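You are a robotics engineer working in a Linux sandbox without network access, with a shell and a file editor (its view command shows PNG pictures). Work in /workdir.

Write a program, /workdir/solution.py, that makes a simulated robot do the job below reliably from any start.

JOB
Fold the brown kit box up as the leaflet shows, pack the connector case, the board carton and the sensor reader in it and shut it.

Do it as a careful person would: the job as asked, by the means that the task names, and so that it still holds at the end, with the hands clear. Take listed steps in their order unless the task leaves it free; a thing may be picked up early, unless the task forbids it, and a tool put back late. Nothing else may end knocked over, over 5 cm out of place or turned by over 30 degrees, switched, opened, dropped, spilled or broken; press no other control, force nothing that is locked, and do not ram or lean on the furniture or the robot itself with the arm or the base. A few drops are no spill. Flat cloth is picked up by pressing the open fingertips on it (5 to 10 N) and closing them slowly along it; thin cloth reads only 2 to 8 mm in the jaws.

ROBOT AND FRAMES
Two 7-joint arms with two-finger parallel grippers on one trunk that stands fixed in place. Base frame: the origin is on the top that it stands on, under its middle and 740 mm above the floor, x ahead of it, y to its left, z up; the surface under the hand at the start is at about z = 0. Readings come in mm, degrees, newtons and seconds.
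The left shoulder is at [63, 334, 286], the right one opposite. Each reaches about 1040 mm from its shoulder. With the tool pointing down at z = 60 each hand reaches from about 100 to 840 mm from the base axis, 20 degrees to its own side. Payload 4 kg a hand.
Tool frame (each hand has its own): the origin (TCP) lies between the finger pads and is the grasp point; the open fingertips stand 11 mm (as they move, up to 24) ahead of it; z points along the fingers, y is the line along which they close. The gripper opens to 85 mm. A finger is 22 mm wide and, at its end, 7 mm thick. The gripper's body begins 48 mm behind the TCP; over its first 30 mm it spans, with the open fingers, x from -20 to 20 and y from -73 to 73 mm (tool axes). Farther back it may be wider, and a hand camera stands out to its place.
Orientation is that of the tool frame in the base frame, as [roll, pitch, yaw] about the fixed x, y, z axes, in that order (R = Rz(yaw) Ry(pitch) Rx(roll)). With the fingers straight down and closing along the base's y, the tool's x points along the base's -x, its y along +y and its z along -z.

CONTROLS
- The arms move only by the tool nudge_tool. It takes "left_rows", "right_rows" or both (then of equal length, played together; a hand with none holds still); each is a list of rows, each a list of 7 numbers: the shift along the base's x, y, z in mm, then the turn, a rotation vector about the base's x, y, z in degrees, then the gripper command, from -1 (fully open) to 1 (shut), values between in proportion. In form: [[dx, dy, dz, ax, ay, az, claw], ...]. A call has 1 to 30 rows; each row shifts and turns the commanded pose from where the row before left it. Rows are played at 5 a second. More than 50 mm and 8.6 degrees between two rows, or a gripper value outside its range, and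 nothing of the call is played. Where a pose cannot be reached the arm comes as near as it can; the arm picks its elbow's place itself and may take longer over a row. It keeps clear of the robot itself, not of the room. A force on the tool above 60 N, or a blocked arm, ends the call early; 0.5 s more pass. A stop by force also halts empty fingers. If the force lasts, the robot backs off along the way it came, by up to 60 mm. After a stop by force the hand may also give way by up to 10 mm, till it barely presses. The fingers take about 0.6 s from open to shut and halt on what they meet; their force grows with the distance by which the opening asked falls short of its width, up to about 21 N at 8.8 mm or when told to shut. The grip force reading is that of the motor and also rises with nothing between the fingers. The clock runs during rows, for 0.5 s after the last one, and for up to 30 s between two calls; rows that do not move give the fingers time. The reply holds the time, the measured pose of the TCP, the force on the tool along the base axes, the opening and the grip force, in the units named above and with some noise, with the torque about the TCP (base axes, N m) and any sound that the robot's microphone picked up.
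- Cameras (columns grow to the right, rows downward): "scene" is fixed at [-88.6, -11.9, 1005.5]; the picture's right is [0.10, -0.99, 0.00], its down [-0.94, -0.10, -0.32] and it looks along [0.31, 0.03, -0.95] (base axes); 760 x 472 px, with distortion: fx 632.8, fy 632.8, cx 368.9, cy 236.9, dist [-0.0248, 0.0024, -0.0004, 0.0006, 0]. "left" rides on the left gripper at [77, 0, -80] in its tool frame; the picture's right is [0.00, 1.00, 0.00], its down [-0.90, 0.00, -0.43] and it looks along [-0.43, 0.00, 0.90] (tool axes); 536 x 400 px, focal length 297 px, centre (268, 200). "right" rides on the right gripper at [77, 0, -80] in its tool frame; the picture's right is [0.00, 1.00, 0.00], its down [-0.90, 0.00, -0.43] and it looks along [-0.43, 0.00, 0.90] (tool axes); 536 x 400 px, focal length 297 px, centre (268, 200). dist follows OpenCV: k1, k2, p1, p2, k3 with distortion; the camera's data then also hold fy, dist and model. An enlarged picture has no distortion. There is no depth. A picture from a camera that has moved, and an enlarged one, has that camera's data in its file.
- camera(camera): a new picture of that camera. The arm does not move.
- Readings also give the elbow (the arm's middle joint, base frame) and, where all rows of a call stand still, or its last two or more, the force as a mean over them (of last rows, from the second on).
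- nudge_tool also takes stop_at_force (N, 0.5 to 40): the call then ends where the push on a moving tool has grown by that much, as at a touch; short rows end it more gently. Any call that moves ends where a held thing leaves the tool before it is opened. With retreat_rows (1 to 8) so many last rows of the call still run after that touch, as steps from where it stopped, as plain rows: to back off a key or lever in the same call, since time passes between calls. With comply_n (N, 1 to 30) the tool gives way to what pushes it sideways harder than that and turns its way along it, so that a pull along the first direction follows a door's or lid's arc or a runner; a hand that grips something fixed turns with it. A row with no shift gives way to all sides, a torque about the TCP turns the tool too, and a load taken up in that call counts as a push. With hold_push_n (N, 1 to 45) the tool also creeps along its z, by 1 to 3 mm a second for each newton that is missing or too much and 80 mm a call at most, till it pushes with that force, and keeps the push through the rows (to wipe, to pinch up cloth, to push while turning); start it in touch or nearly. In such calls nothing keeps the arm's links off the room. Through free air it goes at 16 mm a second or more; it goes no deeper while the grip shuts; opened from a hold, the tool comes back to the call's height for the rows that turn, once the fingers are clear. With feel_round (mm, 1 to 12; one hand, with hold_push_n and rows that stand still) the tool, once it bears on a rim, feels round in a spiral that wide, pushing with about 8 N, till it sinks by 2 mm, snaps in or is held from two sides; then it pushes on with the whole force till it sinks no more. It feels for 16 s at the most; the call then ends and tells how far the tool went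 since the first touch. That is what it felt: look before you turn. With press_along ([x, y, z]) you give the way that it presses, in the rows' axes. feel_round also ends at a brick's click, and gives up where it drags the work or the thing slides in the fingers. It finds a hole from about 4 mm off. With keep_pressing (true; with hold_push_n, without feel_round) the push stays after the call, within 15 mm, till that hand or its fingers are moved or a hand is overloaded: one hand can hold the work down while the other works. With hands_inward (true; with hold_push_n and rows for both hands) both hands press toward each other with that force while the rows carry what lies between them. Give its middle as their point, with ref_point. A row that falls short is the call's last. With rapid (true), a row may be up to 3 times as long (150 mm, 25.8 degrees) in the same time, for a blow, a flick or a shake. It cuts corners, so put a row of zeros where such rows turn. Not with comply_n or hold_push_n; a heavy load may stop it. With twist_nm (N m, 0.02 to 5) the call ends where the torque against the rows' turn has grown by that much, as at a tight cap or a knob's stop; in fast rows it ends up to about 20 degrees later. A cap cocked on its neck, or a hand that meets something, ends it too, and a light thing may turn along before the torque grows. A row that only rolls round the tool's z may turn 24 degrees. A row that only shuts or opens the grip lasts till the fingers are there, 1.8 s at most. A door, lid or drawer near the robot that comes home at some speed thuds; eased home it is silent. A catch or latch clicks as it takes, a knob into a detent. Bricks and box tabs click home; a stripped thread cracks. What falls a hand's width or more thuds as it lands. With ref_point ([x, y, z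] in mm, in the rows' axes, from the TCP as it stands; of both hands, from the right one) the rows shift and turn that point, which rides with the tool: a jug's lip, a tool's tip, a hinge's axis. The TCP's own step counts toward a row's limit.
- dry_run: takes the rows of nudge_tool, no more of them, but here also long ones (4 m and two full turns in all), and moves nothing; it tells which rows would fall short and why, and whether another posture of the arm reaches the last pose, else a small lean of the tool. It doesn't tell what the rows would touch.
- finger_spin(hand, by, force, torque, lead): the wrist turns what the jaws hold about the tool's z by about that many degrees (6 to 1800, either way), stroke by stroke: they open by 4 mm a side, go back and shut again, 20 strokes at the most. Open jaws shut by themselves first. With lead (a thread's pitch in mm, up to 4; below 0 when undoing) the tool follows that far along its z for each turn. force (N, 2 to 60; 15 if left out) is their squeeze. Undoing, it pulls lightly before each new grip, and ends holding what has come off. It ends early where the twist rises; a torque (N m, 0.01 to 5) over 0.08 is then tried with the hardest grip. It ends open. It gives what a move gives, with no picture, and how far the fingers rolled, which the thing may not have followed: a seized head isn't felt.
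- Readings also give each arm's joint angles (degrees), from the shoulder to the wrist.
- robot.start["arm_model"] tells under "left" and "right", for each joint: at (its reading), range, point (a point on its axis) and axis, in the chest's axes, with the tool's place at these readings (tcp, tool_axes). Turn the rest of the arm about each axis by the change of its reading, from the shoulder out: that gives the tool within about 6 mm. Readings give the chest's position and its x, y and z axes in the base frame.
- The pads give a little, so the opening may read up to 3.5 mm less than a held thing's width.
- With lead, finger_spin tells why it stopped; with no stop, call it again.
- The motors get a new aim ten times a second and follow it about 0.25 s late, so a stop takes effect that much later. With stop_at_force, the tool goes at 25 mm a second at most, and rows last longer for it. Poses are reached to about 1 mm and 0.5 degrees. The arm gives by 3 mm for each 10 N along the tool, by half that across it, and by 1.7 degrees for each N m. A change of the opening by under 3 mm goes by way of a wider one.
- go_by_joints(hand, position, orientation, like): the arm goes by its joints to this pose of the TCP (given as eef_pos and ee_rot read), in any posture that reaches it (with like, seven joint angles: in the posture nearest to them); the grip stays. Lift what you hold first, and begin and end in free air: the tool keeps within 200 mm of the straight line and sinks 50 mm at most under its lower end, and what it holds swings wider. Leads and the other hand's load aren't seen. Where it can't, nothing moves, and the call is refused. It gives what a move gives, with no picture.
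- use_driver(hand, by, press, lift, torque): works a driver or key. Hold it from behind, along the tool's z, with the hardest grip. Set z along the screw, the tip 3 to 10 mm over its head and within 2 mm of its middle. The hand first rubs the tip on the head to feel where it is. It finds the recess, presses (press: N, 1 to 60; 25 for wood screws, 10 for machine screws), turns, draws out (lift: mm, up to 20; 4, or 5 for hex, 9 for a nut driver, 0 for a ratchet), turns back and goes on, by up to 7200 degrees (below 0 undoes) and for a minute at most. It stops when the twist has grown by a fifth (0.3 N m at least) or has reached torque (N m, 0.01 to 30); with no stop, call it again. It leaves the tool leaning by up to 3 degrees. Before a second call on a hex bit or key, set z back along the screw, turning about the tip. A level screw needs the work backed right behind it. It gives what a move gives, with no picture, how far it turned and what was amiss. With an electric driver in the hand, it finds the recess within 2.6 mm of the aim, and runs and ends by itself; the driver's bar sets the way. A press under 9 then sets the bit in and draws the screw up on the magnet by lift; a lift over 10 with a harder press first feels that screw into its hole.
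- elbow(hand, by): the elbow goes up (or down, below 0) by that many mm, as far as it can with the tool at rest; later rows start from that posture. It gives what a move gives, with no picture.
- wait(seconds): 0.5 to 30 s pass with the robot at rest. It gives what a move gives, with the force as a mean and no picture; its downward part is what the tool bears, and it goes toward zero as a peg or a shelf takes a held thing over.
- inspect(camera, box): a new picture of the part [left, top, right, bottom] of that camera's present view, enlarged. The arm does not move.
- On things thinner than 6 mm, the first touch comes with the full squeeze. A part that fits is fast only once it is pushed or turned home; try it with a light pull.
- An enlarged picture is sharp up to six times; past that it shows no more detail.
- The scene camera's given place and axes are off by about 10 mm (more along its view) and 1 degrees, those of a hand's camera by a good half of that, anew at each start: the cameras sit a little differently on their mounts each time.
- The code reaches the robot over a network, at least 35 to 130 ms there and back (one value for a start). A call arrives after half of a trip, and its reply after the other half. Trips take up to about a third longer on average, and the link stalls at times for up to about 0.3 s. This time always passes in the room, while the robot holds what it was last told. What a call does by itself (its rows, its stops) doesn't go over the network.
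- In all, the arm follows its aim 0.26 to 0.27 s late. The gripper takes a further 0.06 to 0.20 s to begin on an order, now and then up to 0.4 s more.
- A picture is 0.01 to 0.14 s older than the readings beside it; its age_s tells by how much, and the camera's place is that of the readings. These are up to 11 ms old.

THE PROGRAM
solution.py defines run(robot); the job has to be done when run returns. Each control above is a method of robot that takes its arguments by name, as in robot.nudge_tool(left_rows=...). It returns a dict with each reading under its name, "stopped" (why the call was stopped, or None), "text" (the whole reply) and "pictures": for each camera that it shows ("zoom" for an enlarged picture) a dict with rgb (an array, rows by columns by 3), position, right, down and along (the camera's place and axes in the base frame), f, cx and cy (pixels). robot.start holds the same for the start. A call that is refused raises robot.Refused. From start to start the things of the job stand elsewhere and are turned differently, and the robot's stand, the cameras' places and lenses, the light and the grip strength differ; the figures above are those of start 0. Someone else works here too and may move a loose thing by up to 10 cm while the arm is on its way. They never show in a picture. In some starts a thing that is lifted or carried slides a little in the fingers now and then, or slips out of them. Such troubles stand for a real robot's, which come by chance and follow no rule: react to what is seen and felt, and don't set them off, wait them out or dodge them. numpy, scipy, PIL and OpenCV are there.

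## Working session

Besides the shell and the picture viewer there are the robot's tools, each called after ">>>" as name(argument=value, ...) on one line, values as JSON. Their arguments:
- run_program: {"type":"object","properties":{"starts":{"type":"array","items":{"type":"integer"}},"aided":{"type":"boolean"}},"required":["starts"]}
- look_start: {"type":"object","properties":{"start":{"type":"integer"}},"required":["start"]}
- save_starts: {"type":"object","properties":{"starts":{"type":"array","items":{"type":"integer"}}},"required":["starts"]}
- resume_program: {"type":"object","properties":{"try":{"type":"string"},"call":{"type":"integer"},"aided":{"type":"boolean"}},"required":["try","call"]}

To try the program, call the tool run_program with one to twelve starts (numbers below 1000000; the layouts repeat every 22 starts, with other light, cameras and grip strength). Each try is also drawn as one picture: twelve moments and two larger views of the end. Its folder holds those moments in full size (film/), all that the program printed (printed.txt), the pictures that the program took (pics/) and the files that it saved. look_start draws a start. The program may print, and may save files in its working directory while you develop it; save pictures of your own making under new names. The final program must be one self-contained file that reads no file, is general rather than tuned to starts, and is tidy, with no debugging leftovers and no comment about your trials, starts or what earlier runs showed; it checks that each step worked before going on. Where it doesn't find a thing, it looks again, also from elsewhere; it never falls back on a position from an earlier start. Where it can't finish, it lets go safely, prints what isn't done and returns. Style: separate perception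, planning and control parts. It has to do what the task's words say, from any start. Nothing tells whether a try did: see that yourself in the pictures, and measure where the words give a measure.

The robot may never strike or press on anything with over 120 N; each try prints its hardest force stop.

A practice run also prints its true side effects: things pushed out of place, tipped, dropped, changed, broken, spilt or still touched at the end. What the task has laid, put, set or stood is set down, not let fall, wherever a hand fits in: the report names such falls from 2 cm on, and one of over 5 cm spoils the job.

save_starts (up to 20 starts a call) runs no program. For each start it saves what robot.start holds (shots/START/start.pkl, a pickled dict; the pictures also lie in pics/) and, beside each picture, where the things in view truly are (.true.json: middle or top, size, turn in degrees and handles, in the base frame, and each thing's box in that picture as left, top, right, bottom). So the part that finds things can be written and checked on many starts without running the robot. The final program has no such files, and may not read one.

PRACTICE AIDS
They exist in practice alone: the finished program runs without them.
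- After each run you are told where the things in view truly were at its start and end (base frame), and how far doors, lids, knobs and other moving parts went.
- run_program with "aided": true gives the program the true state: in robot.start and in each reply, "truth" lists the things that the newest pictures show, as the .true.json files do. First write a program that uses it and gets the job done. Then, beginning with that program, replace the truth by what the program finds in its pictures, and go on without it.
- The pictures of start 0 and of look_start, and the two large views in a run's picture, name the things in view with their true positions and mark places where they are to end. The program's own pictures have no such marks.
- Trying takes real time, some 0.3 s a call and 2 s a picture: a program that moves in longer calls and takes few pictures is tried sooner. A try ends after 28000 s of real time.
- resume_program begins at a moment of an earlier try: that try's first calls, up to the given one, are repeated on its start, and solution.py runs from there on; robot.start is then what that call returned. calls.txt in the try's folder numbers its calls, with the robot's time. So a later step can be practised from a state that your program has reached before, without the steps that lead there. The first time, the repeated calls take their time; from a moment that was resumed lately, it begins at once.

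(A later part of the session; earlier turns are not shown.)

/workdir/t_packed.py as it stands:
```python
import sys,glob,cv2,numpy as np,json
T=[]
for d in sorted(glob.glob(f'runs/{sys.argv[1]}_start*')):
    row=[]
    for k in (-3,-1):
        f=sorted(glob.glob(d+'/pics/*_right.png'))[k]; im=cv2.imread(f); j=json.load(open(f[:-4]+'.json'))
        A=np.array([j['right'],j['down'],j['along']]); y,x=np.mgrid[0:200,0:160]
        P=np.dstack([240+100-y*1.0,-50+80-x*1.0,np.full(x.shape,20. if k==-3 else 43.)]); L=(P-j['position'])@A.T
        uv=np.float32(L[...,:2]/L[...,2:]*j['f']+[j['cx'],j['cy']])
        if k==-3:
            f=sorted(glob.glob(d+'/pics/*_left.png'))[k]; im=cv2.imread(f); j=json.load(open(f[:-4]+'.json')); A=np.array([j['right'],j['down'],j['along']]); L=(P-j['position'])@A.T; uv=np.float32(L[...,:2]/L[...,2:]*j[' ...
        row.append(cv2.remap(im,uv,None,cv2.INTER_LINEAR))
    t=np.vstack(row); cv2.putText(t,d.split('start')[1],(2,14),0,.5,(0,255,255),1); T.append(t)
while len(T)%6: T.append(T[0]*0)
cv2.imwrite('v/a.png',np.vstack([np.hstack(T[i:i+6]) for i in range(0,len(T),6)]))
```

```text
truly, at the end (base frame, mm): brown kit box middle [241.0, -50.0, 2.0], turned -1.0 degrees; brown kit box inside top [241.0, -49.0, 3.0], turned -1.0 degrees; brown kit box wall top middle [240.0, -104.0, 41.0], turned to 89.9 degrees (shut 90.0, open 0.0); brown kit box lid flap middle [240.0, -95.0, 30.0], turned to 87.5 degrees (shut 90.0, open 0.0); brown kit box back wall middle [242.0, 8.0, 21.0], turned to 86.5 degrees (shut 90.0, open 0.0); brown kit box front wall middle [240.0, -107.0, 21.0], turned to 89.2 degrees (shut 90.0, open 0.0); brown kit box inner wall middle [240.0, -100.0, 21.0], turned to 89.1 degrees (shut 90.0, open 0.0); brown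 kit box lid middle [241.0, -43.0, 43.0], turned to 91.2 degrees (shut 90.0, open 0.0); brown kit box right front ear middle [293.0, -105.0, 21.0], turned to 89.5 degrees (shut 90.0, open 0.0); brown kit box right back ear middle [297.0, 2.0, 21.0], turned to 89.2 degrees (shut 90.0, open 0.0); brown kit box left lid wing middle [168.0, -45.0, 29.0], turned to 86.9 degrees (shut 90.0, open 0.0); brown kit box right lid wing middle [314.0, -47.0, 29.0], turned to 86.9 degrees (shut 90.0, open 0.0); brown kit box left side middle [164.0, -49.0, 21.0], turned to 89.1 degrees (shut 90.0, open 0.0); brown kit box right side middle [318.0, -52.0, 21.0], turned to 89.0 degrees (shut 90.0, open 0.0); box leaflet middle [512.0, 126.0, 133.0], turned -89.0 degrees
truly, parts that move: brown kit box lid flap turns from 90 (shut) to 0 (open) degrees: 0 at the start, -0.2 to 100.4 on the way, 87.5 at the end; brown kit box right lid wing turns from 90 (shut) to 0 (open) degrees: 0 at the start, -0.1 to 164 on the way, 86.9 at the end; brown kit box lid turns from 90 (shut) to 0 (open) degrees: -0 at the start, -0 to 91.2 on the way, 91.2 at the end; brown kit box left lid wing turns from 90 (shut) to 0 (open) degrees: 0 at the start, 0 to 163 on the way, 86.9 at the end; brown kit box right back ear turns from 90 (shut) to 0 (open) degrees: 0 at the start, -77.3 to 155.1 on the way, 89.2 at the end; brown kit box back wall turns from 90 (shut) to 0 (open) degrees: -0 at the start, -0.2 to 90.7 on the way, 86.5 at the end; brown kit box left back ear turns from 90 (shut) to 0 (open) degrees: 0 at the start, -77 to 155.8 on the way, 89.2 at the end; brown kit box right side turns from 90 (shut) to 0 (open) degrees: 0 at the start, -0.1 to 160.4 on the way, 89 at the end
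A motion failed: the box is not where it was
The box is folded, packed and shut.

start 216: the program ran to its end; ended at 984 s after 484 calls; force stops 0; side effects: none; picture: runs/114_start216/film.png
truly, at the start (base frame, mm): brown kit box middle [146.0, 130.0, 2.0], turned -116.0 degrees; connector case middle [254.0, 303.0, 9.0], turned 160.0 degrees; brown kit box inside top [147.0, 129.0, 3.0], turned -116.0 degrees; board carton middle [348.0, 370.0, 9.0], turned 163.0 degrees; sensor reader middle [286.0, -95.0, 9.0], turned 136.0 degrees; box leaflet middle [483.0, 94.0, 133.0], turned -80.0 degrees; brown kit box lid flap middle [338.0, 37.0, 2.0], turned to 0.0 degrees (shut 90.0, open 0.0); brown kit box lid middle [278.0, 66.0, 2.0], turned to -0.0 degrees (shut 90.0, open 0.0); brown kit box left lid wing middle [318.0, 143.0, 2.0], turned to 0.0 degrees (shut 90.0, open 0.0); brown kit box right lid wing middle [243.0, -12.0, 2.0], turned to 0.0 degrees (shut 90.0, open 0.0); brown kit box back wall middle [214.0, 97.0, 2.0], turned to -0.0 degrees (shut 90.0, open 0.0); brown kit box left back ear middle [255.0, 184.0, 2.0], turned to 0.0 degrees (shut 90.0, open 0.0); brown kit box right back ear middle [172.0, 11.0, 2.0], turned to 0.0 degrees (shut 90.0, open 0.0); brown kit box left side middle [187.0, 217.0, 2.0], turned to 0.0 degrees (shut 90.0, open 0.0); brown kit box right side middle [104.0, 43.0, 2.0], turned to 0.0 degrees (shut 90.0, open 0.0); brown kit box front wall middle [77.0, 163.0, 2.0], turned to -0.0 degrees (shut 90.0, open 0.0)
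truly, at the end (base frame, mm): brown kit box middle [239.0, -51.0, 2.0], turned 0.0 degrees; brown kit box inside top [239.0, -49.0, 3.0], turned 0.0 degrees; brown kit box wall top middle [238.0, -105.0, 41.0], turned to 90.4 degrees (shut 90.0, open 0.0); brown kit box lid flap middle [238.0, -96.0, 29.0], turned to 87.4 degrees (shut 90.0, open 0.0); brown kit box front wall middle [238.0, -108.0, 21.0], turned to 89.2 degrees (shut 90.0, open 0.0); brown kit box back wall middle [239.0, 7.0, 21.0], turned to 86.5 degrees (shut 90.0, open 0.0); brown kit box inner wall middle [238.0, -101.0, 21.0], turned to 88.6 degrees (shut 90.0, open 0.0); brown kit box lid middle [239.0, -44.0, 43.0], turned to 91.2 degrees (shut 90.0, open 0.0); brown kit box right front ear middle [291.0, -105.0, 21.0], turned to 89.5 degrees (shut 90.0, open 0.0); brown kit box right back ear middle [294.0, 2.0, 21.0], turned to 89.2 degrees (shut 90.0, open 0.0); brown kit box left lid wing middle [166.0, -46.0, 29.0], turned to 87.1 degrees (shut 90.0, open 0.0); brown kit box right lid wing middle [311.0, -47.0, 29.0], turned to 87.7 degrees (shut 90.0, open 0.0); brown kit box left side middle [162.0, -51.0, 21.0], turned to 89.1 degrees (shut 90.0, open 0.0); brown kit box right side middle [316.0, -52.0, 21.0], turned to 89.1 degrees (shut 90.0, open 0.0); box leaflet middle [490.0, 92.0, 133.0], turned -80.0 degrees
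truly, parts that move: brown kit box lid flap turns from 90 (shut) to 0 (open) degrees: 0 at the start, 0 to 108.3 on the way, 87.4 at the end; brown kit box lid turns from 90 (shut) to 0 (open) degrees: -0 at the start, -0.1 to 91.2 on the way, 91.2 at the end; brown kit box left lid wing turns from 90 (shut) to 0 (open) degrees: 0 at the start, 0 to 164.3 on the way, 87.1 at the end; brown kit box right lid wing turns from 90 (shut) to 0 (open) degrees: 0 at the start, -0.1 to 165.3 on the way, 87.7 at the end; brown kit box back wall turns from 90 (shut) to 0 (open) degrees: -0 at the start, -0.1 to 90.7 on the way, 86.5 at the end; brown kit box left back ear turns from 90 (shut) to 0 (open) degrees: 0 at the start, -78.1 to 154.1 on the way, 89.2 at the end; brown kit box right back ear turns from 90 (shut) to 0 (open) degrees: 0 at the start, -78.9 to 156.2 on the way, 89.2 at the end; brown kit box left side turns from 90 (shut) to 0 (open) degrees: 0 at the start, 0 to 160.6 on the way, 89.1 at the end
The box is folded, packed and shut.

start 217: the program ran to its end; ended at 969 s after 502 calls; force stops 0; side effects: none; picture: runs/114_start217/film.png
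truly, at the start (base frame, mm): brown kit box middle [140.0, -18.0, 2.0], turned -93.0 degrees; connector case middle [161.0, 313.0, 9.0], turned 82.0 degrees; brown kit box inside top [142.0, -18.0, 3.0], turned -93.0 degrees; board carton middle [168.0, 188.0, 9.0], turned -129.0 degrees; sensor reader middle [245.0, -329.0, 9.0], turned 17.0 degrees; box leaflet middle [482.0, -37.0, 133.0], turned -98.0 degrees; brown kit box right lid wing middle [285.0, -112.0, 2.0], turned to 0.0 degrees (shut 90.0, open 0.0); brown kit box lid flap middle [354.0, -29.0, 2.0], turned to 0.0 degrees (shut 90.0, open 0.0); brown kit box lid middle [287.0, -26.0, 2.0], turned to -0.0 degrees (shut 90.0, open 0.0); brown kit box right back ear middle [211.0, -118.0, 2.0], turned to 0.0 degrees (shut 90.0, open 0.0); brown kit box back wall middle [216.0, -22.0, 2.0], turned to -0.0 degrees (shut 90.0, open 0.0); brown kit box left lid wing middle [294.0, 60.0, 2.0], turned to 0.0 degrees (shut 90.0, open 0.0); brown kit box right side middle [135.0, -114.0, 2.0], turned to 0.0 degrees (shut 90.0, open 0.0); brown kit box left back ear middle [220.0, 74.0, 2.0], turned to 0.0 degrees (shut 90.0, open 0.0); brown kit box left side middle [145.0, 78.0, 2.0], turned to 0.0 degrees (shut 90.0, open 0.0)
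truly, at the end (base frame, mm): brown kit box middle [243.0, -53.0, 2.0], turned 0.0 degrees; brown kit box inside top [243.0, -52.0, 3.0], turned 0.0 degrees; brown kit box wall top middle [243.0, -107.0, 41.0], turned to 80.5 degrees (shut 90.0, open 0.0); brown kit box lid flap middle [243.0, -99.0, 30.0], turned to 88.1 degrees (shut 90.0, open 0.0); brown kit box back wall middle [243.0, 4.0, 21.0], turned to 86.9 degrees (shut 90.0, open 0.0); brown kit box front wall middle [243.0, -110.0, 21.0], turned to 89.3 degrees (shut 90.0, open 0.0); brown kit box inner wall middle [243.0, -103.0, 22.0], turned to 98.3 degrees (shut 90.0, open 0.0); brown kit box lid middle [243.0, -46.0, 43.0], turned to 90.7 degrees (shut 90.0, open 0.0); brown kit box right front ear middle [295.0, -107.0, 22.0], turned to 89.5 degrees (shut 90.0, open 0.0); brown kit box right back ear middle [297.0, 0.0, 21.0], turned to 89.2 degrees (shut 90.0, open 0.0); brown kit box left lid wing middle [170.0, -49.0, 29.0], turned to 89.0 degrees (shut 90.0, open 0.0); brown kit box right lid wing middle [315.0, -49.0, 29.0], turned to 87.5 degrees (shut 90.0, open 0.0); brown kit box left side middle [166.0, -53.0, 21.0], turned to 88.6 degrees (shut 90.0, open 0.0); brown kit box right side middle [320.0, -53.0, 21.0], turned to 88.6 degrees (shut 90.0, open 0.0); box leaflet middle [482.0, -37.0, 133.0], turned -98.0 degrees
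truly, parts that move: brown kit box right lid wing turns from 90 (shut) to 0 (open) degrees: 0 at the start, -0.2 to 165 on the way, 87.5 at the end; brown kit box lid flap turns from 90 (shut) to 0 (open) degrees: 0 at the start, 0 to 109.6 on the way, 88.1 at the end; brown kit box lid turns from 90 (shut) to 0 (open) degrees: -0 at the start, -0 to 90.7 on the way, 90.7 at the end; brown kit box right back ear turns from 90 (shut) to 0 (open) degrees: 0 at the start, -78.9 to 157.4 on the way, 89.2 at the end; brown kit box back wall turns from 90 (shut) to 0 (open) degrees: -0 at the start, -0.2 to 90.1 on the way, 86.9 at the end; brown kit box left lid wing turns from 90 (shut) to 0 (open) degrees: 0 at the start, -0.1 to 165.9 on the way, 89 at the end; brown kit box right side turns from 90 (shut) to 0 (open) degrees: 0 at the start, 0 to 161 on the way, 88.6 at the end; brown kit box left back ear turns from 90 (shut) to 0 (open) degrees: 0 at the start, -78.4 to 150.5 on the way, 89.2 at the end
The box is folded, packed and shut.

start 218: the program ran to its end; ended at 1004 s after 510 calls; force stops 0; side effects: none; picture: runs/114_start218/film.png
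truly, at the start (base frame, mm): brown kit box middle [147.0, 22.0, 2.0], turned -103.0 degrees; connector case middle [313.0, 151.0, 9.0], turned 88.0 degrees; brown kit box inside top [149.0, 22.0, 3.0], turned -103.0 degrees; board carton middle [247.0, 246.0, 9.0], turned 127.0 degrees; sensor reader middle [178.0, -184.0, 9.0], turned 16.0 degrees; box leaflet middle [487.0, 43.0, 133.0], turned -91.0 degrees; brown kit box lid flap middle [356.0, -24.0, 2.0], turned to 0.0 degrees (shut 90.0, open 0.0); brown kit box right lid wing middle [275.0, -94.0, 2.0], turned to 0.0 degrees (shut 90.0, open 0.0); brown kit box lid middle [291.0, -10.0, 2.0], turned to -0.0 degrees (shut 90.0, open 0.0); brown kit box left lid wing middle [312.0, 73.0, 2.0], turned to 0.0 degrees (shut 90.0, open 0.0); brown kit box right back ear middle [200.0, -88.0, 2.0], turned to 0.0 degrees (shut 90.0, open 0.0); brown kit box back wall middle [222.0, 6.0, 2.0], turned to -0.0 degrees (shut 90.0, open 0.0); brown kit box left back ear middle [242.0, 99.0, 2.0], turned to 0.0 degrees (shut 90.0, open 0.0); brown kit box right side middle [126.0, -72.0, 2.0], turned to 0.0 degrees (shut 90.0, open 0.0); brown kit box left side middle [168.0, 116.0, 2.0], turned to 0.0 degrees (shut 90.0, open 0.0)
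truly, at the end (base frame, mm): brown kit box middle [242.0, -52.0, 2.0], turned -1.0 degrees; brown kit box inside top [242.0, -50.0, 3.0], turned -1.0 degrees; brown kit box wall top middle [242.0, -106.0, 41.0], turned to 88.2 degrees (shut 90.0, open 0.0); brown kit box lid flap middle [242.0, -97.0, 29.0], turned to 87.4 degrees (shut 90.0, open 0.0); brown kit box front wall middle [242.0, -109.0, 21.0], turned to 89.2 degrees (shut 90.0, open 0.0); brown kit box back wall middle [243.0, 6.0, 21.0], turned to 86.5 degrees (shut 90.0, open 0.0); brown kit box inner wall middle [242.0, -102.0, 22.0], turned to 90.8 degrees (shut 90.0, open 0.0); brown kit box lid middle [242.0, -45.0, 42.0], turned to 91.3 degrees (shut 90.0, open 0.0); brown kit box right front ear middle [294.0, -106.0, 21.0], turned to 89.5 degrees (shut 90.0, open 0.0); brown kit box right back ear middle [297.0, 1.0, 21.0], turned to 89.2 degrees (shut 90.0, open 0.0); brown kit box left lid wing middle [169.0, -47.0, 29.0], turned to 86.8 degrees (shut 90.0, open 0.0); brown kit box right lid wing middle [315.0, -49.0, 29.0], turned to 88.4 degrees (shut 90.0, open 0.0); brown kit box right side middle [319.0, -53.0, 21.0], turned to 88.8 degrees (shut 90.0, open 0.0); brown kit box left side middle [165.0, -51.0, 21.0], turned to 88.9 degrees (shut 90.0, open 0.0); box leaflet middle [487.0, 43.0, 133.0], turned -91.0 degrees
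truly, parts that move: brown kit box lid flap turns from 90 (shut) to 0 (open) degrees: 0 at the start, 0 to 110.2 on the way, 87.4 at the end; brown kit box right lid wing turns from 90 (shut) to 0 (open) degrees: 0 at the start, 0 to 166 on the way, 88.4 at the end; brown kit box lid turns from 90 (shut) to 0 (open) degrees: -0 at the start, -0 to 91.3 on the way, 91.3 at the end; brown kit box left lid wing turns from 90 (shut) to 0 (open) degrees: 0 at the start, 0 to 163.8 on the way, 86.8 at the end; brown kit box right back ear turns from 90 (shut) to 0 (open) degrees: 0 at the start, -78 to 156.7 on the way, 89.2 at the end; brown kit box back wall turns from 90 (shut) to 0 (open) degrees: -0 at the start, -0.2 to 90.7 on the way, 86.5 at the end; brown kit box left back ear turns from 90 (shut) to 0 (open) degrees: 0 at the start, -78.3 to 152.4 on the way, 89.2 at the end; brown kit box right side turns from 90 (shut) to 0 (open) degrees: 0 at the start, 0 to 160.7 on the way, 88.8 at the end
The box is folded, packed and shut.

start 219: the program ran to its end; ended at 955 s after 490 calls; force stops 0; side effects: none; picture: runs/114_start219/film.png
truly, at the start (base frame, mm): brown kit box middle [151.0, 26.0, 2.0], turned -108.0 degrees; connector case middle [208.0, 262.0, 9.0], turned -3.0 degrees; brown kit box inside top [153.0, 25.0, 3.0], turned -108.0 degrees; board carton middle [322.0, 240.0, 9.0], turned 1.0 degrees; sensor reader middle [128.0, -153.0, 9.0], turned 111.0 degrees; box leaflet middle [481.0, -58.0, 133.0], turned -90.0 degrees; brown kit box lid flap middle [355.0, -41.0, 2.0], turned to 0.0 degrees (shut 90.0, open 0.0); brown kit box lid middle [291.0, -20.0, 2.0], turned to -0.0 degrees (shut 90.0, open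 0.0); brown kit box left lid wing middle [320.0, 61.0, 2.0], turned to 0.0 degrees (shut 90.0, open 0.0); brown kit box right lid wing middle [267.0, -102.0, 2.0], turned to 0.0 degrees (shut 90.0, open 0.0); brown kit box back wall middle [224.0, 2.0, 2.0], turned to -0.0 degrees (shut 90.0, open 0.0); brown kit box left back ear middle [253.0, 94.0, 2.0], turned to 0.0 degrees (shut 90.0, open 0.0); brown kit box right back ear middle [193.0, -89.0, 2.0], turned to 0.0 degrees (shut 90.0, open 0.0); hub hood middle [245.0, 725.0, 40.0], turned -90.0 degrees; brown kit box left side middle [181.0, 117.0, 2.0], turned to 0.0 degrees (shut 90.0, open 0.0); brown kit box right side middle [122.0, -66.0, 2.0], turned to 0.0 degrees (shut 90.0, open 0.0)
truly, at the end (base frame, mm): brown kit box middle [244.0, -51.0, 2.0], turned 0.0 degrees; brown kit box inside top [244.0, -50.0, 3.0], turned 0.0 degrees; brown kit box wall top middle [244.0, -105.0, 41.0], turned to 87.9 degrees (shut 90.0, open 0.0); brown kit box lid flap middle [244.0, -97.0, 31.0], turned to 87.9 degrees (shut 90.0, open 0.0); brown kit box back wall middle [245.0, 6.0, 21.0], turned to 86.4 degrees (shut 90.0, open 0.0); brown kit box front wall middle [244.0, -108.0, 21.0], turned to 89.2 degrees (shut 90.0, open 0.0); brown kit box inner wall middle [244.0, -101.0, 22.0], turned to 91.0 degrees (shut 90.0, open 0.0); brown kit box lid middle [244.0, -44.0, 43.0], turned to 90.6 degrees (shut 90.0, open 0.0); brown kit box right front ear middle [297.0, -105.0, 21.0], turned to 89.5 degrees (shut 90.0, open 0.0); brown kit box right back ear middle [299.0, 2.0, 21.0], turned to 89.2 degrees (shut 90.0, open 0.0); brown kit box left lid wing middle [172.0, -46.0, 29.0], turned to 87.8 degrees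 (shut 90.0, open 0.0); brown kit box right lid wing middle [317.0, -48.0, 29.0], turned to 86.8 degrees (shut 90.0, open 0.0); brown kit box left side middle [167.0, -51.0, 21.0], turned to 88.8 degrees (shut 90.0, open 0.0); brown kit box right side middle [321.0, -52.0, 21.0], turned to 88.9 degrees (shut 90.0, open 0.0); box leaflet middle [481.0, -58.0, 133.0], turned -90.0 degrees
truly, parts that move: brown kit box lid flap turns from 90 (shut) to 0 (open) degrees: 0 at the start, 0 to 107 on the way, 87.9 at the end; brown kit box lid turns from 90 (shut) to 0 (open) degrees: -0 at the start, -0 to 90.6 on the way, 90.6 at the end; brown kit box left lid wing turns from 90 (shut) to 0 (open) degrees: 0 at the start, -0.1 to 164.6 on the way, 87.8 at the end; brown kit box right lid wing turns from 90 (shut) to 0 (open) degrees: 0 at the start, -0.1 to 163.4 on the way, 86.8 at the end; brown kit box back wall turns from 90 (shut) to 0 (open) degrees: -0 at the start, -0.2 to 88.9 on the way, 86.4 at the end; brown kit box left back ear turns from 90 (shut) to 0 (open) degrees: 0 at the start, -71.3 to 151.6 on the way, 89.2 at the end; brown kit box right back ear turns from 90 (shut) to 0 (open) degrees: 0 at the start, -76.4 to 156.5 on the way, 89.2 at the end; brown kit box left side turns from 90 (shut) to 0 (open) degrees: 0 at the start, 0 to 159.8 on the way, 88.8 at the end
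The box is folded, packed and shut.
```

```bash
cd /workdir; cmp solution.py runs/114_start210/solution.py && python3 t_packed.py 114
```

```text
(no output)
```

View /workdir/v/a.png

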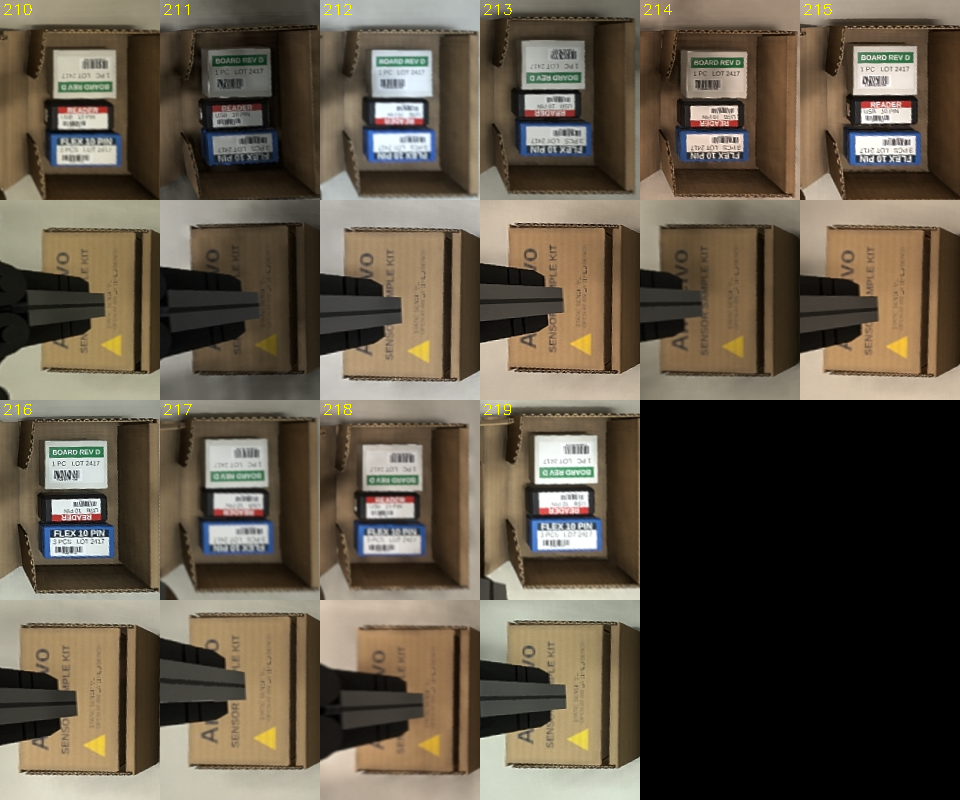

